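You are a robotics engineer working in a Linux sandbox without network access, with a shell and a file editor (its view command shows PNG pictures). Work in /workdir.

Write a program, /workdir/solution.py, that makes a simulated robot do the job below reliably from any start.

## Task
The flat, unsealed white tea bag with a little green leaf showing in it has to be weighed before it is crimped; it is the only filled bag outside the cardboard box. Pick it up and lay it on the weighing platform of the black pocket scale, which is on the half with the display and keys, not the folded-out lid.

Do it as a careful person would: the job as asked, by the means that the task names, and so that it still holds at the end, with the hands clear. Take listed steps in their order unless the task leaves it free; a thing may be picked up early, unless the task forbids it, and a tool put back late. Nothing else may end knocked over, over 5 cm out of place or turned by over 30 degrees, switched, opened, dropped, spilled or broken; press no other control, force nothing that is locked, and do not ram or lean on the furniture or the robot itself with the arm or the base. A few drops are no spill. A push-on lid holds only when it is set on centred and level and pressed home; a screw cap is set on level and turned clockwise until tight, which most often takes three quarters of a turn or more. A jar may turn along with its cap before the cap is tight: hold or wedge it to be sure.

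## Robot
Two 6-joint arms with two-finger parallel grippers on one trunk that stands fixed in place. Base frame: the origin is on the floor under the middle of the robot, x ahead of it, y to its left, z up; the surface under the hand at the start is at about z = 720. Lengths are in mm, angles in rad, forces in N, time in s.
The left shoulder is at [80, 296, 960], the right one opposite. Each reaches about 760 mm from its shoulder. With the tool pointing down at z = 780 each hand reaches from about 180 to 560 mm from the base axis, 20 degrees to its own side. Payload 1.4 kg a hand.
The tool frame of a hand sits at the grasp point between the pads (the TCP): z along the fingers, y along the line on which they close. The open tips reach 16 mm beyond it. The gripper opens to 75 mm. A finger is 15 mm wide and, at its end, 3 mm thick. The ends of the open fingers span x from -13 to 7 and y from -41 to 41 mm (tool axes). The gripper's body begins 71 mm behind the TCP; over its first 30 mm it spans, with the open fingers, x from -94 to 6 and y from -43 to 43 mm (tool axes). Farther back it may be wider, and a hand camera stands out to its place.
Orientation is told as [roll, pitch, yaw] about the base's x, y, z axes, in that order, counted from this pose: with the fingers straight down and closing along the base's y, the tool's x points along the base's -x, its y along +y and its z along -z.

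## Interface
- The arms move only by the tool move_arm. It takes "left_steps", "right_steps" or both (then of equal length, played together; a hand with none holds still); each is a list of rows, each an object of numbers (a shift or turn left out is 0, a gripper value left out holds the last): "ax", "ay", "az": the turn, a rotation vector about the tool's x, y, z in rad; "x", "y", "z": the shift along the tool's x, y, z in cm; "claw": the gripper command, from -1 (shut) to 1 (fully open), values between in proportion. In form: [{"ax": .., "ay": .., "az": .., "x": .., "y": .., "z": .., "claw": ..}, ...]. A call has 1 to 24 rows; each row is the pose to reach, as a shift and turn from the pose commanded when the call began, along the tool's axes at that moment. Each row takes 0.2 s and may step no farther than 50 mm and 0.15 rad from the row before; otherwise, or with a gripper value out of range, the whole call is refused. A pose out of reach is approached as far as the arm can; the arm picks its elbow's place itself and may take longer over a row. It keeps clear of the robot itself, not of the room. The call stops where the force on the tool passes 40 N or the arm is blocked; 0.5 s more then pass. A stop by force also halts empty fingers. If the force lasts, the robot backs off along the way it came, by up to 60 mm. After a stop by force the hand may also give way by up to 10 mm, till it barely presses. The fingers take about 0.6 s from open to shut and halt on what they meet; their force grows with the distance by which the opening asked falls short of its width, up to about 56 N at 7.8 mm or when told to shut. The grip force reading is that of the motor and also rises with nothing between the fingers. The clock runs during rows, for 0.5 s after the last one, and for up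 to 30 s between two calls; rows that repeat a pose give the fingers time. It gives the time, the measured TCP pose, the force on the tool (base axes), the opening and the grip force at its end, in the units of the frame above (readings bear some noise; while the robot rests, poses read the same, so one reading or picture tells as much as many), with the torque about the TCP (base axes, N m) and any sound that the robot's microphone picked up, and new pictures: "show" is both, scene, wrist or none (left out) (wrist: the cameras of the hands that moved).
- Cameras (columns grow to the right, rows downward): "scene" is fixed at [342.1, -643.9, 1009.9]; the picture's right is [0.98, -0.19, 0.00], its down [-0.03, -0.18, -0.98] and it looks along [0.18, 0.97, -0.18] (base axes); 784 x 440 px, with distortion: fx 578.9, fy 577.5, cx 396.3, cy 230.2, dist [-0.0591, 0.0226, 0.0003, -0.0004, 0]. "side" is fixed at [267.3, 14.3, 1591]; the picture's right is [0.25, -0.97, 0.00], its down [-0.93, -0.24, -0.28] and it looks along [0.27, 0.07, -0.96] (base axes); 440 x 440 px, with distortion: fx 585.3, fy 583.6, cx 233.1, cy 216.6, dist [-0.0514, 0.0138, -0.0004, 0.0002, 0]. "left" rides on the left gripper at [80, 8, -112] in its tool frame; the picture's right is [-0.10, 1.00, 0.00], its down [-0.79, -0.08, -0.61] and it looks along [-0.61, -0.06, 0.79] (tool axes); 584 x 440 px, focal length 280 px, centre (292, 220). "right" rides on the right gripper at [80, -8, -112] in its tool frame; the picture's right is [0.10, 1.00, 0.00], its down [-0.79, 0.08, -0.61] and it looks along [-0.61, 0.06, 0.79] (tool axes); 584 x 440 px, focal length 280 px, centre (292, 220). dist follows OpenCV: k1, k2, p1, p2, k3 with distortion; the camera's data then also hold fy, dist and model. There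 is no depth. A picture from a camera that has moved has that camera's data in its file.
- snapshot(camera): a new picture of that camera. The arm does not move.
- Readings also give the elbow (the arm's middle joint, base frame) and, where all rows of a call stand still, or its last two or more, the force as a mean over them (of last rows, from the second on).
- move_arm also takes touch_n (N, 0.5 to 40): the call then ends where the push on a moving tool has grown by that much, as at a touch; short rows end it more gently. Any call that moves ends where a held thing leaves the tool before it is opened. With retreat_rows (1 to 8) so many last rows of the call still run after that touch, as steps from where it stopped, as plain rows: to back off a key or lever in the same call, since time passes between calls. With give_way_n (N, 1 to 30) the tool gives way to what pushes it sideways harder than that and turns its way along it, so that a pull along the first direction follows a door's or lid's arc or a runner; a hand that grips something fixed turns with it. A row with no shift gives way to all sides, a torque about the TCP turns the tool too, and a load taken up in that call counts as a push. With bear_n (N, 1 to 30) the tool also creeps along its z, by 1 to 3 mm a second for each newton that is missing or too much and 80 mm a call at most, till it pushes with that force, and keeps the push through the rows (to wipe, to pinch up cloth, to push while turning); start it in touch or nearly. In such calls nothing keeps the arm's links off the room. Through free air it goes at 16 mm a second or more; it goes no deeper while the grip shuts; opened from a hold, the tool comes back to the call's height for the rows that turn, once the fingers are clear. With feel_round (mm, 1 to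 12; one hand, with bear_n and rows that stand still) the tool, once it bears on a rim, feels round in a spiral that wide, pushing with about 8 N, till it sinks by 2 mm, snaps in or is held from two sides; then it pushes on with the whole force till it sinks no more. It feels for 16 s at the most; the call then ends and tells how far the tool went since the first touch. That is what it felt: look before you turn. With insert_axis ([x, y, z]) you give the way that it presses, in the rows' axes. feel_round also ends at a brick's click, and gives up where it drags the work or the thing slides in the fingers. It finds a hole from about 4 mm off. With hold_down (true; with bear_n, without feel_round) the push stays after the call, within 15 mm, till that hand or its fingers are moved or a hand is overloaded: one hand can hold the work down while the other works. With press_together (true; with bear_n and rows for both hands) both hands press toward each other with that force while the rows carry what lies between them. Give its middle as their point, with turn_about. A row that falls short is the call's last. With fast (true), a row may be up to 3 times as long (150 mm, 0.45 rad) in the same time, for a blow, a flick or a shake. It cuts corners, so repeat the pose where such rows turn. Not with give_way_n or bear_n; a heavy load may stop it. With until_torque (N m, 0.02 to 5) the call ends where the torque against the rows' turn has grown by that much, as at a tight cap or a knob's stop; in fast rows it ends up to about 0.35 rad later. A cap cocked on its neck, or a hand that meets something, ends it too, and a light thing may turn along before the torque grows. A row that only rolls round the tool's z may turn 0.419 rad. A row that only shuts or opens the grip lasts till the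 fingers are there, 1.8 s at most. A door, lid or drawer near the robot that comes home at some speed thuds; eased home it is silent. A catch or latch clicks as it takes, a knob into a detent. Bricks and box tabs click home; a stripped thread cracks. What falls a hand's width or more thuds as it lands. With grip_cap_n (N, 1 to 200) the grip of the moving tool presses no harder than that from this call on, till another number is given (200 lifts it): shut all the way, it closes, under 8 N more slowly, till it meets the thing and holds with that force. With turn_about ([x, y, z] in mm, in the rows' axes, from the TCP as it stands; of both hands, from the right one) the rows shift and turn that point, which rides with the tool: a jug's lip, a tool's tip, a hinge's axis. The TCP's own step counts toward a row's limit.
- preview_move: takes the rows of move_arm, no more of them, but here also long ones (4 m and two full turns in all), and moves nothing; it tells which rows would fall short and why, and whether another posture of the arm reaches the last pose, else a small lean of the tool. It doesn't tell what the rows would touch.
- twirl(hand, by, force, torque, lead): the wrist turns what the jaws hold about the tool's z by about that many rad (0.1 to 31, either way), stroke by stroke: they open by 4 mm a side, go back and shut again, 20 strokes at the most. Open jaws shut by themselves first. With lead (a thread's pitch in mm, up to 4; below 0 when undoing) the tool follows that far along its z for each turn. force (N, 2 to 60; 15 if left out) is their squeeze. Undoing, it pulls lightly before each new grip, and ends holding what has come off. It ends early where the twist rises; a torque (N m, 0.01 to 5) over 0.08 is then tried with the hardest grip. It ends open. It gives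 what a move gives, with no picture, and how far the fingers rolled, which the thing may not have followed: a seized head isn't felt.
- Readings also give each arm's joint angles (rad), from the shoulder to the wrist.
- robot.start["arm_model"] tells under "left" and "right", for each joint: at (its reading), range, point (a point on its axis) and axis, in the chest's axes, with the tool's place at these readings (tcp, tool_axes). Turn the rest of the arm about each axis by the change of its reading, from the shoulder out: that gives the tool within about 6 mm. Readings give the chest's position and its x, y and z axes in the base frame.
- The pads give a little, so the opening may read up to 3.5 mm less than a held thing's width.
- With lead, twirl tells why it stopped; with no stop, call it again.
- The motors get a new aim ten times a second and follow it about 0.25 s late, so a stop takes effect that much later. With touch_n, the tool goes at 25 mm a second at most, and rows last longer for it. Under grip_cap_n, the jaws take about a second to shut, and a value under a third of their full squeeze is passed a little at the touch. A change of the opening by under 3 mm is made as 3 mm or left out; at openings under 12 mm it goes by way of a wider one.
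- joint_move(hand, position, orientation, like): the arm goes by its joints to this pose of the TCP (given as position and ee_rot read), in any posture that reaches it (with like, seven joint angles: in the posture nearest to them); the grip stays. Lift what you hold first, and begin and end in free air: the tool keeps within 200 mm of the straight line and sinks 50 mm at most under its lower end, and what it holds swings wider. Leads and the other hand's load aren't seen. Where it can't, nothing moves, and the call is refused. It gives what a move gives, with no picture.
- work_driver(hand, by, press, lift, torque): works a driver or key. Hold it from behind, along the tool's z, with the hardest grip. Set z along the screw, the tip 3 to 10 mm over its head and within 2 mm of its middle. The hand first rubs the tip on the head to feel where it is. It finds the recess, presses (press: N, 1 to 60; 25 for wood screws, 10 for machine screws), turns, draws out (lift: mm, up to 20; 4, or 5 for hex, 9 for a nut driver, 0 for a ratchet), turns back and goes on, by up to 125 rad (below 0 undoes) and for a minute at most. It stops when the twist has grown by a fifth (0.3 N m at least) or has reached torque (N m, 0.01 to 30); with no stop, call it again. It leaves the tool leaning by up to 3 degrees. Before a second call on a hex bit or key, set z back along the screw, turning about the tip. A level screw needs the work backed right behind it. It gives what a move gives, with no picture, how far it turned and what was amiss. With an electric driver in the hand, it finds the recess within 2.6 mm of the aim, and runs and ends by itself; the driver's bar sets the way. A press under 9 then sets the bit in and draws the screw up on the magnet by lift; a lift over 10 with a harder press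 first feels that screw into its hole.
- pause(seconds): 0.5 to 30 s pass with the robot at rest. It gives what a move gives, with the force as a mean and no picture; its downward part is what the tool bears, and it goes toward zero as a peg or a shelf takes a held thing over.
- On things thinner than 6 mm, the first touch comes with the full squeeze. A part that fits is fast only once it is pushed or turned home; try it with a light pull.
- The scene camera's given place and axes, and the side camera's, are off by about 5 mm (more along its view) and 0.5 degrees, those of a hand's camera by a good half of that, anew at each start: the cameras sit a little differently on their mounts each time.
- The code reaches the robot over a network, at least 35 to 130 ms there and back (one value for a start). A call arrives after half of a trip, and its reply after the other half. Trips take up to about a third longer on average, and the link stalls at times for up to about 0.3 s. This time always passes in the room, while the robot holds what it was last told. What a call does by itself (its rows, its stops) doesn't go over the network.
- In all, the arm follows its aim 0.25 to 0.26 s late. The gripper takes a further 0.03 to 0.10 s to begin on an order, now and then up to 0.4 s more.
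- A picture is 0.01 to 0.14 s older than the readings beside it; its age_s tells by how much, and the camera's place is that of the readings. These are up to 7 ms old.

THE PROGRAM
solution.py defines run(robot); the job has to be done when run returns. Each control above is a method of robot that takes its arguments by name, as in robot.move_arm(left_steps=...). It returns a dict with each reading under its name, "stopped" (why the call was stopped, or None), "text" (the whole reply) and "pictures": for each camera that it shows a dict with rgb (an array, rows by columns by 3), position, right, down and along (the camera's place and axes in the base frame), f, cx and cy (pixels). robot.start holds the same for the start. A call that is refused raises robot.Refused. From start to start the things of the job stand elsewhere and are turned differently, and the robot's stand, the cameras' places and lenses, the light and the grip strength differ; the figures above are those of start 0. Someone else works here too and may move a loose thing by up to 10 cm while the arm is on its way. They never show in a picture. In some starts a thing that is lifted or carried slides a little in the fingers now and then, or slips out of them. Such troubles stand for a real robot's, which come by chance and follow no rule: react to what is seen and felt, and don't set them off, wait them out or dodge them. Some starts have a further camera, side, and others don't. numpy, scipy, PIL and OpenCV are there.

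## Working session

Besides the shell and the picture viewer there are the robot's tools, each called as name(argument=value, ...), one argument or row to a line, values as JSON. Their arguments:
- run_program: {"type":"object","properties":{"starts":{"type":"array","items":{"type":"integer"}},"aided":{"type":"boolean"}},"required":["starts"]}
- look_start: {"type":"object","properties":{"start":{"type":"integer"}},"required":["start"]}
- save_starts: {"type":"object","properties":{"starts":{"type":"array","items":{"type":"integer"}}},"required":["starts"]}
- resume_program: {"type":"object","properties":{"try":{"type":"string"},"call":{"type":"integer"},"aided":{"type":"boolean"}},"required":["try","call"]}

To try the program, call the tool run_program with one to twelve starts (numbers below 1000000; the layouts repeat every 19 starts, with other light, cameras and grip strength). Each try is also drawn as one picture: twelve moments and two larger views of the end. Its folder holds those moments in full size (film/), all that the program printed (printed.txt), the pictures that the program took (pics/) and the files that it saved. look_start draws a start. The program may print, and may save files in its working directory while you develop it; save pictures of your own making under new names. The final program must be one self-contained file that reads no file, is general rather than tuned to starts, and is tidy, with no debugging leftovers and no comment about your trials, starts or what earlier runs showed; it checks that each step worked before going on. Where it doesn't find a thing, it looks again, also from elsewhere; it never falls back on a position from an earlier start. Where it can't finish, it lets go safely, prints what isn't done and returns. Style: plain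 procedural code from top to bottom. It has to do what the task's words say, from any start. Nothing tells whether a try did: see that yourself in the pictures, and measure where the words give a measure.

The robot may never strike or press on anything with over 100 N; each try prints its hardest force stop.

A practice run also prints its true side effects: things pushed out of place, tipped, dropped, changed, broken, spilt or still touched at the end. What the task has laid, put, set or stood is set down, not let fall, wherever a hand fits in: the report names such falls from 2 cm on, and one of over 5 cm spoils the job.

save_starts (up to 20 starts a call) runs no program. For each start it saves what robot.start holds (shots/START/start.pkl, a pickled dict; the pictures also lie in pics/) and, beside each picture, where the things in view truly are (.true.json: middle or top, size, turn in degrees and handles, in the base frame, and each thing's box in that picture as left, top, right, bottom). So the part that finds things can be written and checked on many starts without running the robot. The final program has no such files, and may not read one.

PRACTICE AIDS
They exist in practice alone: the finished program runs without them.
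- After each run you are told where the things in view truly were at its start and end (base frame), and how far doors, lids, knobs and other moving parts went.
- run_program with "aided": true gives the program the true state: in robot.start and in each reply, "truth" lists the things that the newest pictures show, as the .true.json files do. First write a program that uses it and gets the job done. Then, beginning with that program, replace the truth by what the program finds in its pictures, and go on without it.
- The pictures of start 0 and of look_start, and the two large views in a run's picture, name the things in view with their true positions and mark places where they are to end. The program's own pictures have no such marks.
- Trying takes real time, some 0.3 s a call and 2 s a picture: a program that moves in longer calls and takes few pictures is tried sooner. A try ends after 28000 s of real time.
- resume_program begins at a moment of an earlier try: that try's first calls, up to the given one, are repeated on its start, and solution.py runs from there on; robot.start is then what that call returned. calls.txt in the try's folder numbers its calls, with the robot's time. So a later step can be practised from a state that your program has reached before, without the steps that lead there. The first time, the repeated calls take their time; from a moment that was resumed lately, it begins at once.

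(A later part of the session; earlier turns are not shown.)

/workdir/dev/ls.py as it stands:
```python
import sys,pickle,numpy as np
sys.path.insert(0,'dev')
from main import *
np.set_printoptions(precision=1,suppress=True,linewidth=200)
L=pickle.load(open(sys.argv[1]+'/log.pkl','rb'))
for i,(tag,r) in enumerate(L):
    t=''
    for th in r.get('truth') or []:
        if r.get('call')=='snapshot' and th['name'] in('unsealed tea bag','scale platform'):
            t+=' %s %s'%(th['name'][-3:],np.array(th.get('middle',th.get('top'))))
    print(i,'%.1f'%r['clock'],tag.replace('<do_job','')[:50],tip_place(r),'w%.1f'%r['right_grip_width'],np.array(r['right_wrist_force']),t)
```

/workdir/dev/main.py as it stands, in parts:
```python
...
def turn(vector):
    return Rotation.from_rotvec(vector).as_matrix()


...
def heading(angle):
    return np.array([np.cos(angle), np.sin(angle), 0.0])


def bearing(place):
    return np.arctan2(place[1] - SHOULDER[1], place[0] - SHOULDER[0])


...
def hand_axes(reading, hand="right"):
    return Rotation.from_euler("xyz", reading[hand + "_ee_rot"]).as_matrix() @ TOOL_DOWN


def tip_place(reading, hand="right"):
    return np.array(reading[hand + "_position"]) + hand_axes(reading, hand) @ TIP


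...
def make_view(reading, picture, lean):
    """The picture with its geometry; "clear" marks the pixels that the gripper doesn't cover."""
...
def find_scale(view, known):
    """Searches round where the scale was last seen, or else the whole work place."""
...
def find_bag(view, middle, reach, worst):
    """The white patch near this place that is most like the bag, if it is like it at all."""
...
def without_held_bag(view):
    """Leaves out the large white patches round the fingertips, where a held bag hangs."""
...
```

run_program(
  starts=[4,11,13,14,15,16],
  aided=true,
)

```text
start 4: the program ran to its end; ended at 115 s after 62 calls; force stops 0; side effects: none; picture: runs/010_start4/film.png
truly, at the start (base frame, mm): unsealed tea bag middle [499.0, 113.0, 725.0], its own corners [[521.0, 153.0, 726.0], [467.0, 146.0, 726.0], [477.0, 76.0, 725.0], [531.0, 84.0, 725.0]], 100% lying open; scale platform top [663.0, -106.0, 740.0], turned -151.0 degrees; crimping iron jaw middle [501.0, -43.0, 735.0], turned to 16.0 degrees (shut 16.0, open 0.0); dried leaf middle [474.0, 26.0, 724.0], turned 45.0 degrees; dried leaf middle [486.0, 38.0, 724.0], turned 8.0 degrees; mini crimping iron middle [532.0, -62.0, 735.0], turned 93.0 degrees; scale lid middle [605.0, -123.0, 739.0], turned to 180.0 degrees (shut 0.0, open 180.0); scale power key middle [624.0, -72.0, 737.0], slid to -0.0 (shut 0.0, open 2.0); scale tare key middle [629.0, -81.0, 737.0], slid to -0.0 (shut 0.0, open 2.0); leaf sack middle [627.0, -357.0, 908.0], turned -90.0 degrees; pocket scale middle [658.0, -94.0, 732.0], turned -151.0 degrees; plastic plate middle [665.0, 110.0, 734.0], turned -90.0 degrees; plastic spoon middle [669.0, 76.0, 730.0], turned 71.0 degrees
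truly, at the end (base frame, mm): unsealed tea bag middle [670.0, -108.0, 744.0], its own corners [[693.0, -82.0, 738.0], [640.0, -87.0, 741.0], [646.0, -136.0, 741.0], [700.0, -129.0, 744.0]], 75% lying open; scale platform top [663.0, -106.0, 740.0], turned -151.0 degrees; crimping iron jaw middle [501.0, -43.0, 735.0], turned to 16.0 degrees (shut 16.0, open 0.0); crimping iron switch middle [539.0, -81.0, 747.0], slid to 7.0 (shut 0.0, open 7.0); mini crimping iron middle [532.0, -62.0, 735.0], turned 93.0 degrees; dried leaf middle [474.0, 26.0, 724.0], turned 45.0 degrees; dried leaf middle [486.0, 38.0, 724.0], turned 8.0 degrees; scale lid middle [605.0, -123.0, 739.0], turned to 180.0 degrees (shut 0.0, open 180.0); scale power key middle [624.0, -72.0, 737.0], slid to -0.0 (shut 0.0, open 2.0); scale tare key middle [629.0, -81.0, 737.0], slid to -0.0 (shut 0.0, open 2.0); pocket scale middle [658.0, -94.0, 732.0], turned -151.0 degrees; plastic spoon middle [669.0, 76.0, 730.0], turned 71.0 degrees; plastic plate middle [665.0, 110.0, 734.0], turned -90.0 degrees; dried leaf middle [621.0, 354.0, 724.0], turned -28.0 degrees; leaf sack middle [627.0, -357.0, 908.0], turned -90.0 degrees; dried leaf middle [818.0, -22.0, 724.0], turned -125.0 degrees
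truly, parts that move: crimping iron jaw turns from 16 (shut) to 0 (open) degrees: 16 at the start, 16 to 16 on the way, 16 at the end; scale lid turns from 0 (shut) to 180 (open) degrees: 180 at the start, 180 to 180 on the way, 180 at the end; scale power key slides from 0 (shut) to 2 (open) mm: -0 at the start, -0 to -0 on the way, -0 at the end; scale tare key slides from 0 (shut) to 2 (open) mm: -0 at the start, -0 to -0 on the way, -0 at the end; crimping iron switch slides from 0 (shut) to 7 (open) mm: 7 at the start, 7 to 7 on the way, 7 at the end
pinch 14 [502.6 140.6 738.3] flat True cost -19.4 14.0
pinch 17 [505.5 147.3 742.3] flat False cost -5.2 1.4
off [ 7.9 -2.3  3. ] fit 1.00 cost -5.1
The tea bag lies on the weighing platform.

start 11: the program ran to its end; ended at 79 s after 41 calls; force stops 0; side effects: none; picture: runs/010_start11/film.png
truly, at the start (base frame, mm): unsealed tea bag middle [499.0, 113.0, 725.0], its own corners [[521.0, 153.0, 726.0], [467.0, 146.0, 726.0], [477.0, 76.0, 725.0], [531.0, 84.0, 725.0]], 100% lying open; scale platform top [628.0, -118.0, 740.0], turned -97.0 degrees; dried leaf middle [486.0, 38.0, 724.0], turned 8.0 degrees; dried leaf middle [474.0, 26.0, 724.0], turned 45.0 degrees; dried leaf middle [552.0, 294.0, 724.0], turned -15.0 degrees; crimping iron jaw middle [501.0, -43.0, 735.0], turned to 16.0 degrees (shut 16.0, open 0.0); dried leaf middle [545.0, 348.0, 724.0], turned 15.0 degrees; mini crimping iron middle [532.0, -62.0, 735.0], turned 93.0 degrees; scale power key middle [578.0, -129.0, 737.0], slid to -0.0 (shut 0.0, open 2.0); scale tare key middle [588.0, -130.0, 737.0], slid to -0.0 (shut 0.0, open 2.0); plastic plate middle [665.0, 110.0, 734.0], turned -90.0 degrees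; dried leaf middle [621.0, 354.0, 724.0], turned -28.0 degrees; plastic spoon middle [669.0, 76.0, 730.0], turned 71.0 degrees; scale lid middle [608.0, -175.0, 739.0], turned to 180.0 degrees (shut 0.0, open 180.0); pocket scale middle [615.0, -114.0, 732.0], turned -97.0 degrees; leaf sack middle [627.0, -357.0, 908.0], turned -90.0 degrees
truly, at the end (base frame, mm): unsealed tea bag middle [622.0, -122.0, 743.0], its own corners [[658.0, -101.0, 741.0], [605.0, -84.0, 741.0], [589.0, -141.0, 741.0], [636.0, -154.0, 748.0]], 89% lying open; scale platform top [628.0, -118.0, 740.0], turned -97.0 degrees; crimping iron jaw middle [501.0, -43.0, 735.0], turned to 16.0 degrees (shut 16.0, open 0.0); dried leaf middle [474.0, 26.0, 724.0], turned 45.0 degrees; crimping iron switch middle [539.0, -81.0, 747.0], slid to 7.0 (shut 0.0, open 7.0); dried leaf middle [486.0, 38.0, 724.0], turned 8.0 degrees; mini crimping iron middle [532.0, -62.0, 735.0], turned 93.0 degrees; scale power key middle [578.0, -129.0, 737.0], slid to -0.0 (shut 0.0, open 2.0); scale tare key middle [589.0, -130.0, 737.0], slid to -0.0 (shut 0.0, open 2.0); pocket scale middle [615.0, -114.0, 732.0], turned -97.0 degrees; scale lid middle [608.0, -175.0, 739.0], turned to 180.0 degrees (shut 0.0, open 180.0); dried leaf middle [545.0, 348.0, 724.0], turned 15.0 degrees; dried leaf middle [552.0, 294.0, 724.0], turned -15.0 degrees; plastic spoon middle [669.0, 76.0, 730.0], turned 71.0 degrees; plastic plate middle [665.0, 110.0, 734.0], turned -90.0 degrees; dried leaf middle [621.0, 354.0, 724.0], turned -28.0 degrees
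truly, parts that move: crimping iron jaw turns from 16 (shut) to 0 (open) degrees: 16 at the start, 16 to 16 on the way, 16 at the end; scale power key slides from 0 (shut) to 2 (open) mm: -0 at the start, -0 to -0 on the way, -0 at the end; scale tare key slides from 0 (shut) to 2 (open) mm: -0 at the start, -0 to -0 on the way, -0 at the end; scale lid turns from 0 (shut) to 180 (open) degrees: 180 at the start, 180 to 180 on the way, 180 at the end; crimping iron switch slides from 0 (shut) to 7 (open) mm: 7 at the start, 7 to 7 on the way, 7 at the end
pinch 14 [514.  116.7 725.1] flat True cost -19.2 1.1
off [-6.4 -2.3  3. ] fit 0.87 cost -2.2
The tea bag lies on the weighing platform.

start 13: the program ran to its end; ended at 232 s after 130 calls; force stops 0; side effects: none; picture: runs/010_start13/film.png
truly, at the start (base frame, mm): unsealed tea bag middle [499.0, 113.0, 725.0], its own corners [[521.0, 153.0, 726.0], [467.0, 146.0, 726.0], [477.0, 76.0, 725.0], [531.0, 84.0, 725.0]], 100% lying open; scale platform top [644.0, -99.0, 740.0], turned -180.0 degrees; dried leaf middle [474.0, 26.0, 724.0], turned 45.0 degrees; dried leaf middle [486.0, 38.0, 724.0], turned 8.0 degrees; crimping iron jaw middle [501.0, -43.0, 735.0], turned to 16.0 degrees (shut 16.0, open 0.0); mini crimping iron middle [532.0, -62.0, 735.0], turned 93.0 degrees; scale lid middle [585.0, -86.0, 739.0], turned to 180.0 degrees (shut 0.0, open 180.0); scale tare key middle [627.0, -61.0, 737.0], slid to -0.0 (shut 0.0, open 2.0); scale power key middle [627.0, -50.0, 737.0], slid to -0.0 (shut 0.0, open 2.0); leaf sack middle [627.0, -357.0, 908.0], turned -90.0 degrees; pocket scale middle [646.0, -85.0, 732.0], turned -180.0 degrees; dry stalk middle [647.0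, -191.0, 724.0], turned -90.0 degrees; plastic plate middle [665.0, 110.0, 734.0], turned -90.0 degrees; plastic spoon middle [669.0, 76.0, 730.0], turned 71.0 degrees
truly, at the end (base frame, mm): unsealed tea bag middle [662.0, -96.0, 744.0], its own corners [[689.0, -82.0, 754.0], [640.0, -69.0, 741.0], [641.0, -120.0, 747.0], [683.0, -110.0, 752.0]], 59% lying open; scale platform top [657.0, -94.0, 740.0], turned -175.0 degrees; crimping iron jaw middle [501.0, -43.0, 735.0], turned to 16.0 degrees (shut 16.0, open 0.0); dried leaf middle [474.0, 26.0, 724.0], turned 45.0 degrees; crimping iron switch middle [539.0, -81.0, 747.0], slid to 7.0 (shut 0.0, open 7.0); mini crimping iron middle [532.0, -62.0, 735.0], turned 93.0 degrees; dried leaf middle [486.0, 38.0, 724.0], turned 8.0 degrees; scale lid middle [598.0, -86.0, 739.0], turned to 180.0 degrees (shut 0.0, open 180.0); scale power key middle [636.0, -47.0, 737.0], slid to -0.0 (shut 0.0, open 2.0); scale tare key middle [637.0, -58.0, 737.0], slid to -0.0 (shut 0.0, open 2.0); pocket scale middle [658.0, -81.0, 732.0], turned -175.0 degrees; plastic spoon middle [669.0, 76.0, 730.0], turned 71.0 degrees; plastic plate middle [665.0, 110.0, 734.0], turned -90.0 degrees; dry stalk middle [647.0, -191.0, 724.0], turned -90.0 degrees; dried leaf middle [621.0, 354.0, 724.0], turned -28.0 degrees; leaf sack middle [627.0, -357.0, 908.0], turned -90.0 degrees
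truly, parts that move: crimping iron jaw turns from 16 (shut) to 0 (open) degrees: 16 at the start, 16 to 16 on the way, 16 at the end; scale lid turns from 0 (shut) to 180 (open) degrees: 180 at the start, 179.3 to 180 on the way, 180 at the end; scale tare key slides from 0 (shut) to 2 (open) mm: -0 at the start, -0 to -0 on the way, -0 at the end; scale power key slides from 0 (shut) to 2 (open) mm: -0 at the start, -0 to -0 on the way, -0 at the end; crimping iron switch slides from 0 (shut) to 7 (open) mm: 7 at the start, 7 to 7 on the way, 7 at the end
pinch 14 [502.  123.9 732.7] flat True cost -19.5 1.2
off [11.8  2.5  3. ] fit 0.92 cost -6.8
pinch 14 [655.1 -92.1 746.1] flat False cost -7.2 14.0
STOP ['press', 'touch_down'] stopped in row 6 (right hand): the arm was blocked; the commanded pose is now the measured one
pinch 17 [677.7 -90.1 746.1] flat False cost -1.0 1.6
off [-13.7   0.8   3. ] fit 0.93 cost -0.2
pinch 17 [620.2 -93.4 756.9] flat False cost 0.8 1.6
off [11.3  0.6  3. ] fit 1.00 cost -3.6
The tea bag lies on the weighing platform.

start 14: the program ran to its end; ended at 87 s after 43 calls; force stops 0; side effects: none; picture: runs/010_start14/film.png
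truly, at the start (base frame, mm): unsealed tea bag middle [499.0, 113.0, 725.0], its own corners [[521.0, 153.0, 726.0], [467.0, 146.0, 726.0], [477.0, 76.0, 725.0], [531.0, 84.0, 725.0]], 100% lying open; scale platform top [657.0, -120.0, 740.0], turned -171.0 degrees; dried leaf middle [474.0, 26.0, 724.0], turned 45.0 degrees; dried leaf middle [486.0, 38.0, 724.0], turned 8.0 degrees; crimping iron jaw middle [501.0, -43.0, 735.0], turned to 16.0 degrees (shut 16.0, open 0.0); mini crimping iron middle [532.0, -62.0, 735.0], turned 93.0 degrees; scale lid middle [597.0, -116.0, 739.0], turned to 180.0 degrees (shut 0.0, open 180.0); leaf sack middle [627.0, -357.0, 908.0], turned -90.0 degrees; dried leaf middle [545.0, 348.0, 724.0], turned 15.0 degrees; scale tare key middle [634.0, -85.0, 737.0], slid to -0.0 (shut 0.0, open 2.0); scale power key middle [633.0, -74.0, 737.0], slid to -0.0 (shut 0.0, open 2.0); plastic plate middle [665.0, 110.0, 734.0], turned -90.0 degrees
truly, at the end (base frame, mm): unsealed tea bag middle [661.0, -124.0, 743.0], its own corners [[690.0, -97.0, 743.0], [636.0, -90.0, 745.0], [637.0, -158.0, 742.0], [691.0, -148.0, 742.0]], 94% lying open; scale platform top [657.0, -120.0, 740.0], turned -171.0 degrees; crimping iron jaw middle [501.0, -43.0, 735.0], turned to 16.0 degrees (shut 16.0, open 0.0); crimping iron switch middle [539.0, -81.0, 747.0], slid to 7.0 (shut 0.0, open 7.0); dried leaf middle [474.0, 26.0, 724.0], turned 45.0 degrees; mini crimping iron middle [532.0, -62.0, 735.0], turned 93.0 degrees; dried leaf middle [486.0, 38.0, 724.0], turned 8.0 degrees; scale lid middle [597.0, -116.0, 739.0], turned to 180.0 degrees (shut 0.0, open 180.0); scale power key middle [633.0, -74.0, 737.0], slid to -0.0 (shut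 0.0, open 2.0); scale tare key middle [634.0, -85.0, 737.0], slid to -0.0 (shut 0.0, open 2.0); pocket scale middle [657.0, -106.0, 732.0], turned -171.0 degrees; dried leaf middle [545.0, 348.0, 724.0], turned 15.0 degrees; plastic spoon middle [669.0, 76.0, 730.0], turned 71.0 degrees; plastic plate middle [665.0, 110.0, 734.0], turned -90.0 degrees; dried leaf middle [601.0, 428.0, 724.0], turned -55.0 degrees; dried leaf middle [621.0, 354.0, 724.0], turned -28.0 degrees
truly, parts that move: crimping iron jaw turns from 16 (shut) to 0 (open) degrees: 16 at the start, 16 to 16 on the way, 16 at the end; scale lid turns from 0 (shut) to 180 (open) degrees: 180 at the start, 180 to 180 on the way, 180 at the end; scale tare key slides from 0 (shut) to 2 (open) mm: -0 at the start, -0 to -0 on the way, -0 at the end; scale power key slides from 0 (shut) to 2 (open) mm: -0 at the start, -0 to -0 on the way, -0 at the end; crimping iron switch slides from 0 (shut) to 7 (open) mm: 7 at the start, 7 to 7 on the way, 7 at the end
pinch 14 [499.6 130.3 732.1] flat True cost -18.9 1.1
off [ 5.7 -2.9  3. ] fit 0.99 cost -7.5
The tea bag lies on the weighing platform.

start 15: the program ran to its end; ended at 92 s after 53 calls; force stops 0; side effects: none; picture: runs/010_start15/film.png
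truly, at the start (base frame, mm): unsealed tea bag middle [499.0, 113.0, 725.0], its own corners [[521.0, 153.0, 726.0], [467.0, 146.0, 726.0], [477.0, 76.0, 725.0], [531.0, 84.0, 725.0]], 100% lying open; scale platform top [604.0, -73.0, 740.0], turned -8.0 degrees; dried leaf middle [486.0, 38.0, 724.0], turned 8.0 degrees; dried leaf middle [474.0, 26.0, 724.0], turned 45.0 degrees; crimping iron jaw middle [501.0, -43.0, 735.0], turned to 16.0 degrees (shut 16.0, open 0.0); mini crimping iron middle [532.0, -62.0, 735.0], turned 93.0 degrees; dried leaf middle [545.0, 348.0, 724.0], turned 15.0 degrees; pocket scale middle [600.0, -86.0, 732.0], turned -8.0 degrees; scale power key middle [614.0, -124.0, 737.0], slid to -0.0 (shut 0.0, open 2.0); scale tare key middle [615.0, -113.0, 737.0], slid to -0.0 (shut 0.0, open 2.0); plastic plate middle [665.0, 110.0, 734.0], turned -90.0 degrees; dried leaf middle [621.0, 354.0, 724.0], turned -28.0 degrees; plastic spoon middle [669.0, 76.0, 730.0], turned 71.0 degrees; leaf sack middle [627.0, -357.0, 908.0], turned -90.0 degrees; scale lid middle [660.0, -94.0, 739.0], turned to 180.0 degrees (shut 0.0, open 180.0)
truly, at the end (base frame, mm): unsealed tea bag middle [412.0, 26.0, 729.0], its own corners [[391.0, -4.0, 724.0], [384.0, 50.0, 721.0], [418.0, 54.0, 751.0], [427.0, 1.0, 749.0]], 61% lying open; scale platform top [604.0, -73.0, 740.0], turned -8.0 degrees; crimping iron jaw middle [501.0, -43.0, 735.0], turned to 16.0 degrees (shut 16.0, open 0.0); dried leaf middle [474.0, 26.0, 724.0], turned 45.0 degrees; crimping iron switch middle [539.0, -81.0, 747.0], slid to 7.0 (shut 0.0, open 7.0); mini crimping iron middle [532.0, -62.0, 735.0], turned 93.0 degrees; dried leaf middle [486.0, 38.0, 724.0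], turned 8.0 degrees; pocket scale middle [600.0, -86.0, 732.0], turned -8.0 degrees; scale tare key middle [615.0, -113.0, 737.0], slid to -0.0 (shut 0.0, open 2.0); scale power key middle [614.0, -124.0, 737.0], slid to -0.0 (shut 0.0, open 2.0); scale lid middle [660.0, -94.0, 739.0], turned to 180.0 degrees (shut 0.0, open 180.0); dried leaf middle [545.0, 348.0, 724.0], turned 15.0 degrees; plastic spoon middle [669.0, 76.0, 730.0], turned 71.0 degrees; plastic plate middle [665.0, 110.0, 734.0], turned -90.0 degrees; dried leaf middle [621.0, 354.0, 724.0], turned -28.0 degrees; leaf sack middle [627.0, -357.0, 908.0], turned -90.0 degrees
truly, parts that move: crimping iron jaw turns from 16 (shut) to 0 (open) degrees: 16 at the start, 16 to 16 on the way, 16 at the end; scale power key slides from 0 (shut) to 2 (open) mm: -0 at the start, -0 to -0 on the way, -0 at the end; scale tare key slides from 0 (shut) to 2 (open) mm: -0 at the start, -0 to -0 on the way, -0 at the end; scale lid turns from 0 (shut) to 180 (open) degrees: 180 at the start, 180 to 180 on the way, 180 at the end; crimping iron switch slides from 0 (shut) to 7 (open) mm: 7 at the start, 7 to 7 on the way, 7 at the end
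pinch 14 [511.5 122.1 730.5] flat True cost -19.4 0.3
STOP ['go_to', 'look_around'] stopped in row 5 (right hand): the held thing left the tool; the commanded pose is now the measured one
Not done: the tea bag was not found, and is not known to lie on the scale.

start 16: the program ran to its end; ended at 243 s after 140 calls; force stops 0; side effects: teabag open is still touched; picture: runs/010_start16/film.png
truly, at the start (base frame, mm): unsealed tea bag middle [499.0, 163.0, 725.0], its own corners [[521.0, 203.0, 726.0], [467.0, 196.0, 726.0], [477.0, 126.0, 725.0], [531.0, 134.0, 725.0]], 100% lying open; scale platform top [657.0, -54.0, 740.0], turned -129.0 degrees; crimping iron jaw middle [501.0, 7.0, 735.0], turned to 16.0 degrees (shut 16.0, open 0.0); dried leaf middle [474.0, 76.0, 724.0], turned 45.0 degrees; dried leaf middle [486.0, 88.0, 724.0], turned 8.0 degrees; mini crimping iron middle [532.0, -12.0, 735.0], turned 93.0 degrees; scale lid middle [609.0, -92.0, 739.0], turned to 180.0 degrees (shut 0.0, open 180.0); scale power key middle [608.0, -37.0, 737.0], slid to -0.0 (shut 0.0, open 2.0); scale tare key middle [617.0, -44.0, 737.0], slid to -0.0 (shut 0.0, open 2.0); leaf sack middle [627.0, -307.0, 908.0], turned -90.0 degrees; pocket scale middle [648.0, -44.0, 732.0], turned -129.0 degrees; dried leaf middle [552.0, 344.0, 724.0], turned -15.0 degrees; plastic plate middle [665.0, 160.0, 734.0], turned -90.0 degrees; plastic spoon middle [669.0, 126.0, 730.0], turned 71.0 degrees
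truly, at the end (base frame, mm): unsealed tea bag middle [451.0, -24.0, 874.0], its own corners [[463.0, 9.0, 875.0], [435.0, -13.0, 890.0], [435.0, -49.0, 885.0], [477.0, -44.0, 863.0]], 53% lying open; scale platform top [658.0, -54.0, 740.0], turned -129.0 degrees; crimping iron jaw middle [501.0, 7.0, 735.0], turned to 16.0 degrees (shut 16.0, open 0.0); crimping iron switch middle [539.0, -31.0, 747.0], slid to 7.0 (shut 0.0, open 7.0); mini crimping iron middle [532.0, -12.0, 735.0], turned 93.0 degrees; dried leaf middle [474.0, 76.0, 724.0], turned 45.0 degrees; dried leaf middle [486.0, 88.0, 724.0], turned 8.0 degrees; scale power key middle [609.0, -37.0, 737.0], slid to -0.0 (shut 0.0, open 2.0); scale tare key middle [617.0, -44.0, 737.0], slid to -0.0 (shut 0.0, open 2.0); scale lid middle [610.0, -92.0, 739.0], turned to 180.0 degrees (shut 0.0, open 180.0); pocket scale middle [648.0, -44.0, 732.0], turned -129.0 degrees; dried leaf middle [552.0, 344.0, 724.0], turned -15.0 degrees; leaf sack middle [627.0, -307.0, 908.0], turned -90.0 degrees; plastic spoon middle [687.0, 125.0, 730.0], turned 64.0 degrees; plastic plate middle [688.0, 160.0, 734.0], turned -98.0 degrees; dried leaf middle [621.0, 404.0, 724.0], turned -28.0 degrees
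truly, parts that move: crimping iron jaw turns from 16 (shut) to 0 (open) degrees: 16 at the start, 16 to 16 on the way, 16 at the end; scale lid turns from 0 (shut) to 180 (open) degrees: 180 at the start, 180 to 180 on the way, 180 at the end; scale power key slides from 0 (shut) to 2 (open) mm: -0 at the start, -0 to -0 on the way, -0 at the end; scale tare key slides from 0 (shut) to 2 (open) mm: -0 at the start, -0 to -0 on the way, -0 at the end; crimping iron switch slides from 0 (shut) to 7 (open) mm: 7 at the start, 7 to 7 on the way, 7 at the end
pinch 14 [510.  166.3 725.4] flat True cost -19.2 14.0
pinch 17 [516.3 181.9 728.4] flat False cost -2.5 17.0
pinch 20 [528.7 193.4 728.4] flat False cost 1.9 20.0
STOP ['press', 'touch_down'] stopped in row 21 (right hand): the arm was blocked; the commanded pose is now the measured one
pinch 23 [547.6 203.5 728.4] flat False cost -0.6 1.6
off [-10.9 -11.4   3. ] fit 0.95 cost 2.4
pinch 23 [641.8 -64.  744.3] flat False cost 1.5 0.5
Not done: the tea bag was not found, and is not known to lie on the scale.
```

```bash
cd /workdir && sed -i "s/th.get('middle',th.get('top'))/th.get('centre',th.get('top'))/; s/if r.get('call')=='snapshot' and th\['name'\] in('unsealed tea bag','scale platform')/if r.get('call')=='snapshot' and th['name'] in('unsealed tea bag',)/" dev/ls.py && sed -i "s/'w%.1f'%r\['right_grip_width'\]/'w%.1f g%.0f'%(r['right_grip_width'],r['right_grip_force']),np.degrees(r['right_joint angles'])[[0,1,3,4,5]]/; s/tag.replace('<do_job','')\[:50\]/tag.replace('<do_job','').replace('nudge<','')[:24]/" dev/ls.py && python dev/ls.py runs/010_start16 | sed -n 13,100p
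```

```text
12 23.6 go_to<look_at<locate_bag [468.7 150.6 764.4] w8.1 g0 [ 51.9  60.3  67.9  11.7 110. ] [-4.3 -3.6  0.5] 
13 23.6 look<look_at<locate_bag [468.7 150.6 764.4] w8.1 g0 [ 51.9  60.3  67.9  11.7 110. ] [-4.3 -3.6  0.5]  bag [499. 163. 725.]
14 24.9 set_fingers<pick_up [469.  151.2 763.9] w14.0 g0 [ 52.   60.5  67.8  11.7 110. ] [-3.8 -3.3  1.4] 
15 26.5 go_to<pick_up [512.2 168.1 758.4] w14.0 g0 [ 49.5  72.2  46.   20.1 108.4] [-6.5 -7.   0.7] 
16 28.1 touch_down<pick_up [510.2 166.9 748.1] w14.0 g0 [ 49.5  73.   46.7  19.2 107.9] [0.8 1.7 1.8] 
17 29.6 touch_down<pick_up [508.7 165.3 734.4] w14.0 g0 [ 49.5  74.2  47.1  18.  107.9] [-6.  -7.3  2.3] 
18 34.0 press<touch_down<pick_up [505.3 162.3 724.8] w14.0 g0 [ 49.6  76.4  43.8  21.2 108.3] [-3.5 -3.7 10.7] 
19 35.6 press<touch_down<pick_up [505.8 162.4 724. ] w14.0 g0 [ 49.7  76.4  44.1  20.7 108.6] [-4.3 -3.  12.3] 
20 37.0 set_fingers<pick_up [507.  162.9 724.3] w0.0 g46 [ 49.7  76.4  44.3  20.2 108.8] [-4.7 -2.7 10.9] 
21 38.3 set_fingers<pick_up [506.9 163.8 724.5] w13.8 g0 [ 49.7  76.4  44.2  20.1 108.8] [1.3 2.5 8.2] 
22 42.7 press<lift_off<pick_up [519.2 174.2 727.5] w14.0 g0 [ 49.4  81.4  34.1  23.7 108.4] [-4.3 -4.2  3.7] 
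23 44.3 rise<lift_off<pick_up [518.1 172.8 728.6] w14.0 g0 [ 49.4  80.8  34.7  24.  108.2] [-4.4 -4.7  0.6] 
24 45.8 rise<lift_off<pick_up [518.  173.2 732.1] w14.0 g0 [ 49.3  80.7  34.1  24.8 107.9] [-1.6  0.7 -0.8] 
25 47.2 rise<lift_off<pick_up [520.6 175.9 743.2] w14.0 g0 [ 49.2  79.6  34.2  24.7 107.8] [-0.6 -0.5 -1.2] 
26 48.9 go_to<lift_off<pick_up [509.9 164.1 775.1] w14.0 g0 [ 49.5  70.8  44.3  24.5 108.6] [ 5.1  6.7 -1.8] 
27 51.1 go_to<look_at<locate_bag [439.7 138.1 806.6] w14.0 g0 [ 53.5  49.7  77.7  13.3 110.5] [ 3.8  4.3 -0.5] 
28 51.1 look<look_at<locate_bag [439.7 138.1 806.6] w14.0 g0 [ 53.5  49.7  77.7  13.3 110.5] [ 3.8  4.3 -0.5]  bag [511. 171. 727.]
29 53.4 go_to<look_at<sight_from [419.2 216.3 815.6] w14.0 g0 [ 60.9  59.   61.1  16.9 117.5] [-2.1 -4.8  0.4] 
30 54.8 go_to<look_at<sight_from [416.7 212.4 800.5] w14.0 g0 [ 60.9  60.5  60.7  17.6 117.6] [-1.9 -4.3  0.5] 
31 54.8 look<look_at<sight_from_ [416.7 212.4 800.5] w14.0 g0 [ 60.9  60.5  60.7  17.6 117.6] [-1.9 -4.3  0.5]  bag [511. 171. 727.]
32 55.9 set_fingers<pick_up [416.8 212.5 800.1] w17.0 g0 [ 60.9  60.7  60.4  17.7 117.6] [-3.1 -7.1 -0.1] 
33 58.5 go_to<pick_up [515.6 181.8 759.5] w17.0 g0 [48.  72.7 45.7 16.7 97.3] [-3.  -2.7  1.2] 
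34 60.0 touch_down<pick_up [513.9 181.5 747.4] w17.0 g0 [47.8 74.1 45.4 16.  96.5] [-3.7 -3.7  1.6] 
35 61.6 touch_down<pick_up [515.3 182.2 736. ] w17.0 g0 [47.8 75.6 45.2 14.3 96.6] [-5.3 -3.7  2.6] 
36 66.2 press<touch_down<pick_up [513.9 179.7 725.6] w17.0 g0 [47.8 77.7 42.4 16.6 96.8] [-5.5 -5.3 10. ] 
37 67.8 press<touch_down<pick_up [513.8 179.7 725.3] w17.0 g0 [47.8 77.9 42.2 16.8 96.9] [ 0.6  1.8 11.6] 
38 69.3 set_fingers<pick_up [516.1 179.7 725.2] w0.0 g34 [47.8 78.3 41.5 16.8 97.4] [ 1.   0.1 10.1] 
39 70.5 set_fingers<pick_up [515.7 181.6 725.6] w16.8 g0 [47.9 78.2 41.7 16.2 97.3] [0.3 1.3 9.8] 
40 75.1 press<lift_off<pick_up [529.1 193.6 728.9] w17.0 g0 [47.7 84.7 28.7 20.8 97. ] [-2.2 -0.4  3.4] 
41 76.6 rise<lift_off<pick_up [529.9 194.1 729.5] w17.0 g0 [47.7 84.5 29.1 20.4 97.1] [ 3.4  4.1 -0.1] 
42 78.2 rise<lift_off<pick_up [529.1 193.1 733.8] w17.0 g0 [47.6 84.  28.8 21.6 96.9] [ 4.9  5.6 -2.3] 
43 79.6 rise<lift_off<pick_up [531.6 195.6 747.6] w17.0 g0 [47.6 82.9 28.5 22.2 96.9] [ 1.   2.  -1.2] 
44 81.2 go_to<lift_off<pick_up [518.5 183.1 773.4] w17.0 g0 [47.8 73.  41.6 20.7 97.1] [ 6.5  6.6 -1. ] 
45 83.3 go_to<look_at<locate_bag [455.7 132.2 806.3] w17.0 g0 [49.1 48.2 81.9  5.9 97.6] [ 4.   3.8 -1.2] 
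46 83.3 look<look_at<locate_bag [455.7 132.2 806.3] w17.0 g0 [49.1 48.2 81.9  5.9 97.6] [ 4.   3.8 -1.2]  bag [528. 181. 727.]
47 85.4 go_to<look_at<sight_from [419.1 197.7 813.3] w17.0 g0 [ 57.4  51.4  77.9   2.  104.8] [-2.1 -4.6  1.2] 
48 86.6 go_to<look_at<sight_from [420.2 197.6 800.9] w17.0 g0 [ 57.3  53.2  77.    1.9 104.8] [-3.3 -5.1  1.3] 
49 86.6 look<look_at<sight_from_ [420.2 197.6 800.9] w17.0 g0 [ 57.3  53.2  77.    1.9 104.8] [-3.3 -5.1  1.3]  bag [528. 181. 727.]
50 88.1 set_fingers<pick_up [420.1 197.7 801.2] w20.0 g0 [ 57.3  53.1  77.1   1.9 104.7] [ 0.4 -0.2  0.1] 
51 90.7 go_to<pick_up [530.3 197.7 762.5] w20.0 g0 [44.9 75.6 42.3 12.1 82.4] [-7.6 -6.7  1.8] 
52 91.8 go_to<pick_up [528.1 194.2 759. ] w20.0 g0 [44.8 75.7 42.2 13.2 82.1] [-3.5 -2.7  1.1] 
53 93.4 touch_down<pick_up [527.3 193.1 746.8] w20.0 g0 [44.8 77.  42.1 12.4 82.1] [-4.1 -2.4  2.2] 
54 95.2 touch_down<pick_up [528.8 192.3 732.7] w20.0 g0 [44.6 79.  41.4 11.2 81.8] [-6.  -5.7  2.5] 
55 99.9 press<touch_down<pick_up [527.3 190.8 726.6] w20.0 g0 [44.5 80.7 38.4 13.7 81.6] [-6.  -4.  10.4] 
56 101.1 set_fingers<pick_up [529.9 189.5 726.1] w0.0 g46 [44.4 80.8 38.4 13.6 82.1] [-5.6 -4.5  9.5] 
57 102.3 set_fingers<pick_up [529.  191.8 726.6] w20.0 g0 [44.5 80.7 38.8 12.7 81.5] [-2.5 -2.3  9.6] 
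58 106.8 press<lift_off<pick_up [544.  206.6 729.7] w20.0 g0 [44.4 91.2 18.1 20.3 81.4] [-0.8 -2.3  3.9] 
59 108.4 rise<lift_off<pick_up [545.1 207.2 742.2] w20.0 g0 [44.5 91.4 14.9 23.2 81.6] [-0.6  0.   1.8] 
60 110.0 go_to<lift_off<pick_up [525.7 187.2 749.9] w20.0 g0 [44.4 78.5 36.4 19.6 81.6] [ 5.5  5.5 -3.1] 
61 111.4 go_to<lift_off<pick_up [527.5 189.8 771.7] w20.0 g0 [44.4 74.4 41.  17.  81.6] [-5.7 -5.5  0.1] 
62 113.5 go_to<look_at<locate_bag [481.7 125.8 804.4] w20.0 g0 [43.1 49.2 83.8 -1.5 81.1] [ 4.3  4.9 -1.1] 
63 113.5 look<look_at<locate_bag [481.7 125.8 804.4] w20.0 g0 [43.1 49.2 83.8 -1.5 81.1] [ 4.3  4.9 -1.1]  bag [536. 189. 727.]
64 115.7 go_to<look_at<sight_from [442.9 172.3 804.4] w20.0 g0 [ 49.6  48.8  89.5 -13.3  85.2] [1.7 2.3 0.1] 
65 115.7 look<look_at<sight_from_ [442.9 172.3 804.4] w20.0 g0 [ 49.6  48.8  89.5 -13.3  85.2] [1.7 2.3 0.1]  bag [536. 189. 727.]
66 116.7 set_fingers<pick_up [442.9 172.2 804.2] w23.0 g0 [ 49.7  48.8  89.5 -13.2  85.5] [1.  0.4 0.1] 
67 119.3 go_to<pick_up [546.3 205.9 763.7] w23.0 g0 [44.4 78.2 39.8  7.7 82.2] [-4.8 -4.7  2. ] 
68 120.5 go_to<pick_up [549.1 203.4 759.3] w23.0 g0 [43.9 79.9 36.7  9.9 81.6] [-5.9 -3.6  1.5] 
69 122.0 touch_down<pick_up [547.6 203.2 747.7] w23.0 g0 [43.9 81.4 36.1  9.5 81.3] [-4.6 -3.   2. ] 
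70 123.6 touch_down<pick_up [549.1 205.7 742.3] w23.0 g0 [44.  82.9 34.6  8.9 81.2] [-9.2 -8.4  5.3] 
71 125.0 touch_down<pick_up [549.5 207.1 737.6] w23.0 g0 [44.  83.  36.2  6.2 81.2] [0.7 1.2 2.7] 
72 126.2 touch_down<pick_up [547.3 204.3 730.4] w23.0 g0 [44.1 82.9 37.6  5.6 81.6] [1.3 1.7 0.6] 
73 131.4 press<touch_down<pick_up [548.4 204.2 734. ] w23.0 g0 [44.1 81.6 40.1  3.4 81.6] [ 1.1  1.9 -0.3] 
74 133.0 set_fingers<pick_up [546.7 202.5 730.6] w1.6 g59 [44.1 81.6 40.6  3.5 81.6] [1.8 1.7 0.7] 
75 137.6 press<lift_off<pick_up [583.6 237.3 803. ] w1.6 g59 [44.  89.9 16.3  7.5 81.6] [-2.5 -3.1  3.6] 
76 139.1 rise<lift_off<pick_up [584.8 240.2 815.7] w1.6 g59 [44.1 89.6 14.9  8.1 81.6] [-0.7 -0.1  0.4] 
77 141.1 go_to<lift_off<pick_up [545.1 202.5 769.2] w1.6 g59 [44.1 76.4 41.9  7.7 81.5] [ 6.4  5.8 -2.3] 
78 142.3 go_to<lift_off<pick_up [544.6 201.  776. ] w1.6 g58 [44.1 75.2 42.6  8.5 81.5] [11.8 11.1 -4.4] 
79 147.1 go_to<carry [660.2 -47.1 807.1] w1.6 g59 [21.1 68.5 41.4 28.1 82.2] [-8.7 -3.9  0.5] 
80 148.4 go_to<carry [658.2 -52.3 789.5] w1.6 g59 [20.9 70.5 40.5 28.7 82.9] [-7.3 -2.5  0.9] 
81 148.4 look<carry [658.2 -52.3 789.5] w1.6 g59 [20.9 70.5 40.5 28.7 82.9] [-7.3 -2.5  0.9]  bag [642. -59. 783.]
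82 152.2 go_to<lay_down [660.  -59.7 771.4] w1.6 g59 [20.7 71.1 43.5 25.  84.2] [-0.3  0.9  2.5] 
83 153.8 touch_down<lay_down [659.8 -59.6 758.1] w1.6 g59 [20.7 72.1 44.7 22.7 84.3] [0.6 0.4 1.8] 
84 155.2 touch_down<lay_down [658.7 -59.8 745.5] w1.6 g60 [20.8 72.9 46.  20.6 84.3] [-7.2 -3.3  3.3] 
85 157.2 press<touch_down<lay_dow [658.1 -59.9 742.3] w1.6 g59 [20.8 73.3 45.7 20.7 84.3] [-6.4 -3.   3.4] 
86 157.2 look<lay_down [658.1 -59.9 742.3] w1.6 g59 [20.8 73.3 45.7 20.7 84.3] [-6.4 -3.   3.4]  bag [643. -68. 743.]
87 158.4 set_fingers<lay_down [658.5 -61.4 742.2] w24.6 g0 [20.8 73.3 45.7 20.8 84.7] [-6.4 -2.6  4. ] 
88 160.4 press<lift_off<lay_down [659.8 -60.6 743.2] w24.6 g0 [20.8 73.5 45.4 20.7 84.7] [ 0.8 -0.1  1.8] 
89 161.9 rise<lift_off<lay_down [659.6 -61.6 745. ] w24.6 g0 [20.7 73.4 44.9 21.4 84.8] [ 2.4  0.7 -1.5] 
90 163.5 rise<lift_off<lay_down [663.5 -60.4 756.9] w24.6 g0 [20.7 72.4 44.7 21.7 84.8] [ 5.2  1.8 -2.1] 
91 165.1 go_to<lift_off<lay_down [659.9 -60.8 789.6] w24.6 g0 [20.8 69.4 42.8 27.4 84.9] [ 1.2  0.4 -2.3] 
92 167.7 go_to<look_at<lies_on_pl [570.5 -87.2 841.8] w24.6 g0 [24.  44.4 75.1 26.  96.5] [ 3.1  0.4 -1. ] 
93 167.7 look<look_at<lies_on_pla [570.5 -87.2 841.8] w24.6 g0 [24.  44.4 75.1 26.  96.5] [ 3.1  0.4 -1. ]  bag [643. -68. 743.]
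94 171.3 go_to<look_at<locate_bag [582.  -56.3 830.4] w24.6 g0 [ 29.9  47.3  76.3  17.6 111.9] [-5.6 -4.6  0.2] 
95 171.3 look<look_at<locate_bag [582.  -56.3 830.4] w24.6 g0 [ 29.9  47.3  76.3  17.6 111.9] [-5.6 -4.6  0.2]  bag [643. -68. 743.]
96 173.4 go_to<look_at<sight_from [580.7  10.5 828.6] w24.6 g0 [ 35.6  60.1  50.7  35.3 113.7] [-5.7 -5.4 -0.2] 
97 173.4 look<look_at<sight_from_ [580.7  10.5 828.6] w24.6 g0 [ 35.6  60.1  50.7  35.3 113.7] [-5.7 -5.4 -0.2]  bag [643. -68. 743.]
98 174.5 set_fingers<pick_up [580.7  10.5 828.6] w24.6 g0 [ 35.6  60.1  50.7  35.3 113.7] [-5.9 -5.3  0.6] 
99 177.1 go_to<pick_up [638.6 -63.1 773.5] w24.6 g0 [ 25.8  69.6  44.6  30.8 108.3] [-8.  -3.2  1.3] 
```

```bash
cd /workdir && cat > dev/p1.py <<'EOF'
import sys,pickle,numpy as np
sys.path.insert(0,'dev')
from main import *
np.set_printoptions(precision=1,suppress=True,linewidth=200)
for d in sys.argv[1:]:
    L=pickle.load(open(d+'/log.pkl','rb'))
    for i,(tag,r) in enumerate(L):
        if 'pick_up' in tag and r.get('kw',{}).get('right_steps',[{}])[-1].get('claw')==-1:
            p=L[i-1][1]; A=hand_axes(p); At=turn(A@p['lean'])@A
            j=i-1
            while 'press' in L[j][0] or L[j][1].get('call')=='snapshot': j-=1
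            B=hand_axes(L[j][1]); Bt=turn(B@p['lean'])@B
            drift=A.T@(tip_place(r)-tip_place(p))
            print(d[5:],i,'open %.0f'%p['right_grip_width'],'fz %.1f'%p['right_wrist_force'][2],'roll before %.1f pressed %.1f'%(np.degrees(Bt[2,1]),np.degrees(At[2,1])),'lean',np.degrees(p['lean']),'q6 %.0f'%np.degrees(p['right_joint angles'][5]),'drift y %.1f z %.1f'%(drift[1],(tip_place(r)-tip_place(p))[2]),'w %.1f'%r['right_grip_width'])
EOF
python dev/p1.py runs/009* runs/010*
```

```text
009_start1 20 open 21 fz 6.6 roll before -0.1 pressed -0.6 lean [ 1.4  0.2 -1.2] q6 108 drift y -1.7 z -0.0 w 1.9
009_start3 19 open 21 fz 7.8 roll before -0.5 pressed -0.8 lean [-1.2 -1.9  0.8] q6 111 drift y -0.4 z 0.0 w 1.9
009_start4 19 open 21 fz 8.6 roll before -0.1 pressed -0.3 lean [ 3.   4.2 -2.4] q6 103 drift y -2.0 z 0.2 w 1.7
009_start5 20 open 21 fz 8.2 roll before -0.0 pressed -0.4 lean [ 0.1 -1.7 -0.1] q6 110 drift y -1.2 z -0.3 w 1.3
010_start11 19 open 14 fz 13.4 roll before 0.1 pressed -1.2 lean [ 1.  -1.1 -0.7] q6 105 drift y 0.5 z -0.3 w 1.1
010_start13 19 open 14 fz 13.0 roll before -0.4 pressed -1.6 lean [ 1.8  2.1 -1.2] q6 104 drift y 0.6 z -0.2 w 1.2
010_start13 56 open 13 fz 12.0 roll before -0.2 pressed -0.8 lean [ 0.5  1.7 -0.3] q6 107 drift y -1.0 z 0.5 w 0.0
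010_start13 74 open 17 fz 0.2 roll before -0.1 pressed 0.2 lean [ 0.5  1.7 -0.3] q6 106 drift y -0.8 z -1.3 w 1.6
010_start13 108 open 16 fz 15.5 roll before -0.2 pressed -2.2 lean [ 0.3  0.6 -0.3] q6 104 drift y 0.9 z -0.9 w 1.6
010_start14 19 open 14 fz 10.8 roll before 0.0 pressed -0.2 lean [ 2.2  3.6 -1.6] q6 103 drift y -1.3 z -0.2 w 1.1
010_start15 21 open 14 fz 13.3 roll before 0.3 pressed -0.9 lean [ 1.6  0.4 -1.2] q6 104 drift y -0.3 z 0.0 w 0.6
010_start16 20 open 14 fz 12.3 roll before 0.0 pressed -1.4 lean [ 1.1 -1.1 -1.1] q6 109 drift y -0.0 z 0.3 w 0.0
010_start16 38 open 17 fz 11.6 roll before 0.2 pressed -0.4 lean [ 1.1 -1.1 -1.1] q6 97 drift y -1.4 z -0.0 w 0.0
010_start16 56 open 20 fz 10.4 roll before 0.2 pressed 0.2 lean [ 1.1 -1.1 -1.1] q6 82 drift y -3.0 z -0.5 w 0.0
010_start16 74 open 23 fz -0.3 roll before -0.2 pressed -0.8 lean [ 1.1 -1.1 -1.1] q6 82 drift y 0.4 z -3.4 w 1.6
010_start16 104 open 21 fz 13.6 roll before 0.1 pressed -1.2 lean [-0.3 -0.4  0. ] q6 107 drift y 1.7 z 0.1 w 0.9
010_start4 21 open 14 fz 11.4 roll before 0.2 pressed -0.3 lean [ 2.9  4.3 -2.3] q6 104 drift y -1.8 z -0.2 w 0.0
010_start4 39 open 17 fz 12.4 roll before -0.1 pressed -0.9 lean [ 2.9  4.3 -2.3] q6 104 drift y -2.3 z -0.2 w 1.4
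```

```bash
cd /workdir && cat > dev/p2.py <<'EOF'
import sys,pickle,numpy as np
sys.path.insert(0,'dev')
from main import *
np.set_printoptions(precision=1,suppress=True,linewidth=200)
def th(r,n): return next((t for t in r.get('truth') or [] if t['name']==n),None)
def rad(v,at): b=bearing(at); return np.array([v@heading(b),v@heading(b+np.pi/2),v[2]])
for d in sys.argv[1:]:
    L=pickle.load(open(d+'/log.pkl','rb')); print(d); scale=None; bag=None
    for i,(tag,r) in enumerate(L):
        if 'pick_up' in tag and r.get('kw',{}).get('right_steps',[{}])[-1].get('claw')==-1 and bag:
            print('  pinch tip-bag',rad(tip_place(L[i-1][1])-bag['place'],bag['place']),'closed',rad(tip_place(r)-bag['place'],bag['place']),'w',r['right_grip_width'])
        if r.get('call')!='snapshot': continue
        v=make_view(r,r['pictures']['right'],r['lean'])
        if 'locate_bag' in tag:
            if 'sight' not in tag and 'around' not in tag: bag=find_bag(v,np.array(th(r,'unsealed tea bag')['centre']),100,3)
            continue
        P=np.array(th(r,'scale platform')['top']); b=th(r,'unsealed tea bag')
        if 'lies_on' in tag:
            print('  final bag-platform',rad(np.array(b['centre'])-P,P),b['lies_open']); continue
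        if 'around' in tag: continue
        if 0.2<r['right_grip_width']<5: v=without_held_bag(v)
        f=find_scale(v,scale or {'place':P,'yaw':np.radians(th(r,'scale platform')['yaw'])})
        if 'lay_down' in tag:
            print('  touch tip-aim',rad(v['tip']-scale['place'],P),'tip-fit',f and rad(v['tip']-f['place'],P),'true bag-platform',rad(np.array(b['centre'])-P,P),b['lies_open'])
        elif f: scale=f
EOF
python dev/p2.py runs/009_start1 runs/009_start3 runs/009_start5 runs/010_start4 runs/010_start11 runs/010_start13 runs/010_start14 runs/010_start16
```

```text
runs/009_start1
  pinch tip-bag [-3.2  0.3  0.9] closed [-3.7 -1.3  0.9] w 1.9
  touch tip-aim [-2.6 -1.2 -0.9] tip-fit [-1.7 -4.   1.7] true bag-platform [-4.3 -2.5  3. ] 0.82
  final bag-platform [-5.9 -6.2  3. ] 0.9
runs/009_start3
  pinch tip-bag [-5.3 -0.1  0.5] closed [-4.6 -0.9  0.5] w 1.9
  touch tip-aim [-2.5 -0.   2.3] tip-fit [-0.1 -3.8  1.6] true bag-platform [-1.6  3.9  3. ] 0.62
  final bag-platform [1.1 5.  4. ] 0.69
runs/009_start5
  pinch tip-bag [-0.4 -0.2  3.5] closed [-0.7 -1.4  3.2] w 1.3
  touch tip-aim [-2.  -0.6  2.4] tip-fit [-0.9 -4.6  3.2] true bag-platform [-5.8 -0.6  3. ] 0.83
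  final bag-platform [-4.9 -1.1  3. ] 0.89
runs/010_start4
  pinch tip-bag [0.4 2.2 0.2] closed [0.1 0.3 0. ] w 0.0
  pinch tip-bag [-21.2   9.5  12.4] closed [-21.2   7.   12.2] w 1.4
  touch tip-aim [ 3.8 -0.2 16.2] tip-fit [ 7.9 -2.9 15.8] true bag-platform [ 6.4 -6.3  9. ] 0.67
  final bag-platform [ 6.1 -4.   4. ] 0.75
runs/010_start11
  pinch tip-bag [-3.5  0.8 -1.3] closed [-2.   0.7 -1.6] w 1.1
  touch tip-aim [-2.8 -0.7  0.8] tip-fit [-2.5 -2.7  0.6] true bag-platform [-6.3 -0.1  3. ] 0.84
  final bag-platform [-6.9 -2.   3. ] 0.89
runs/010_start13
  pinch tip-bag [-9.9  1.2 -3.8] closed [-8.7  1.3 -4. ] w 1.2
  touch tip-aim [-3.8 -0.7 -2.5] tip-fit [-3.8 -2.2  0. ] true bag-platform [0.3 0.9 4. ] 0.76
  final bag-platform [ 0.9 -0.3  5. ] 0.78
  pinch tip-bag [-1.  -0.3 -0.6] closed [ 0.3 -2.  -0.1] w 0.0
  pinch tip-bag [ 4.7 -2.9 -1.9] closed [ 1.5 -2.5 -3.2] w 1.6
  touch tip-aim [-6.1 -0.3 -3.1] tip-fit [-2.9 -2.5 -0.9] true bag-platform [-19.9   3.7  10. ] 0.53
  final bag-platform [-21.8   4.3   5. ] 0.64
  pinch tip-bag [-31.7   5.9  -5.9] closed [-33.4   7.6  -6.8] w 1.6
  touch tip-aim [-4.  -0.3 -1.7] tip-fit [-2.1 -1.8  1.2] true bag-platform [ 2.2 -2.9  7. ] 0.5
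  final bag-platform [ 4.1 -3.5  4. ] 0.59
runs/010_start14
  pinch tip-bag [1.7 1.2 0.7] closed [ 1.8 -0.2  0.5] w 1.1
  touch tip-aim [ 0.6 -0.3  4.4] tip-fit [ 5.2 -2.   6. ] true bag-platform [-1.2 -3.8  3. ] 0.91
  final bag-platform [ 2.7 -5.   3. ] 0.94
runs/010_start16
  pinch tip-bag [-5.7  0.3 -1.4] closed [-4.6 -0.3 -1.2] w 0.0
  pinch tip-bag [-0.   1.8 -1.7] closed [ 1.6  0.1 -1.8] w 0.0
  pinch tip-bag [-5.8 -0.4 -0.4] closed [-5.  -3.3 -0.9] w 0.0
  pinch tip-bag [-2.4 -0.6  7. ] closed [-4.8 -0.5  3.6] w 1.6
  touch tip-aim [-1.7 -0.4  1. ] tip-fit [-0.1 -1.5  1.4] true bag-platform [-18.3  -7.6   3. ] 0.7
  final bag-platform [-18.3  -7.6   3. ] 0.72
  pinch tip-bag [-4.2 -0.5 -4.9] closed [-0.9 -0.1 -4.8] w 0.9
```

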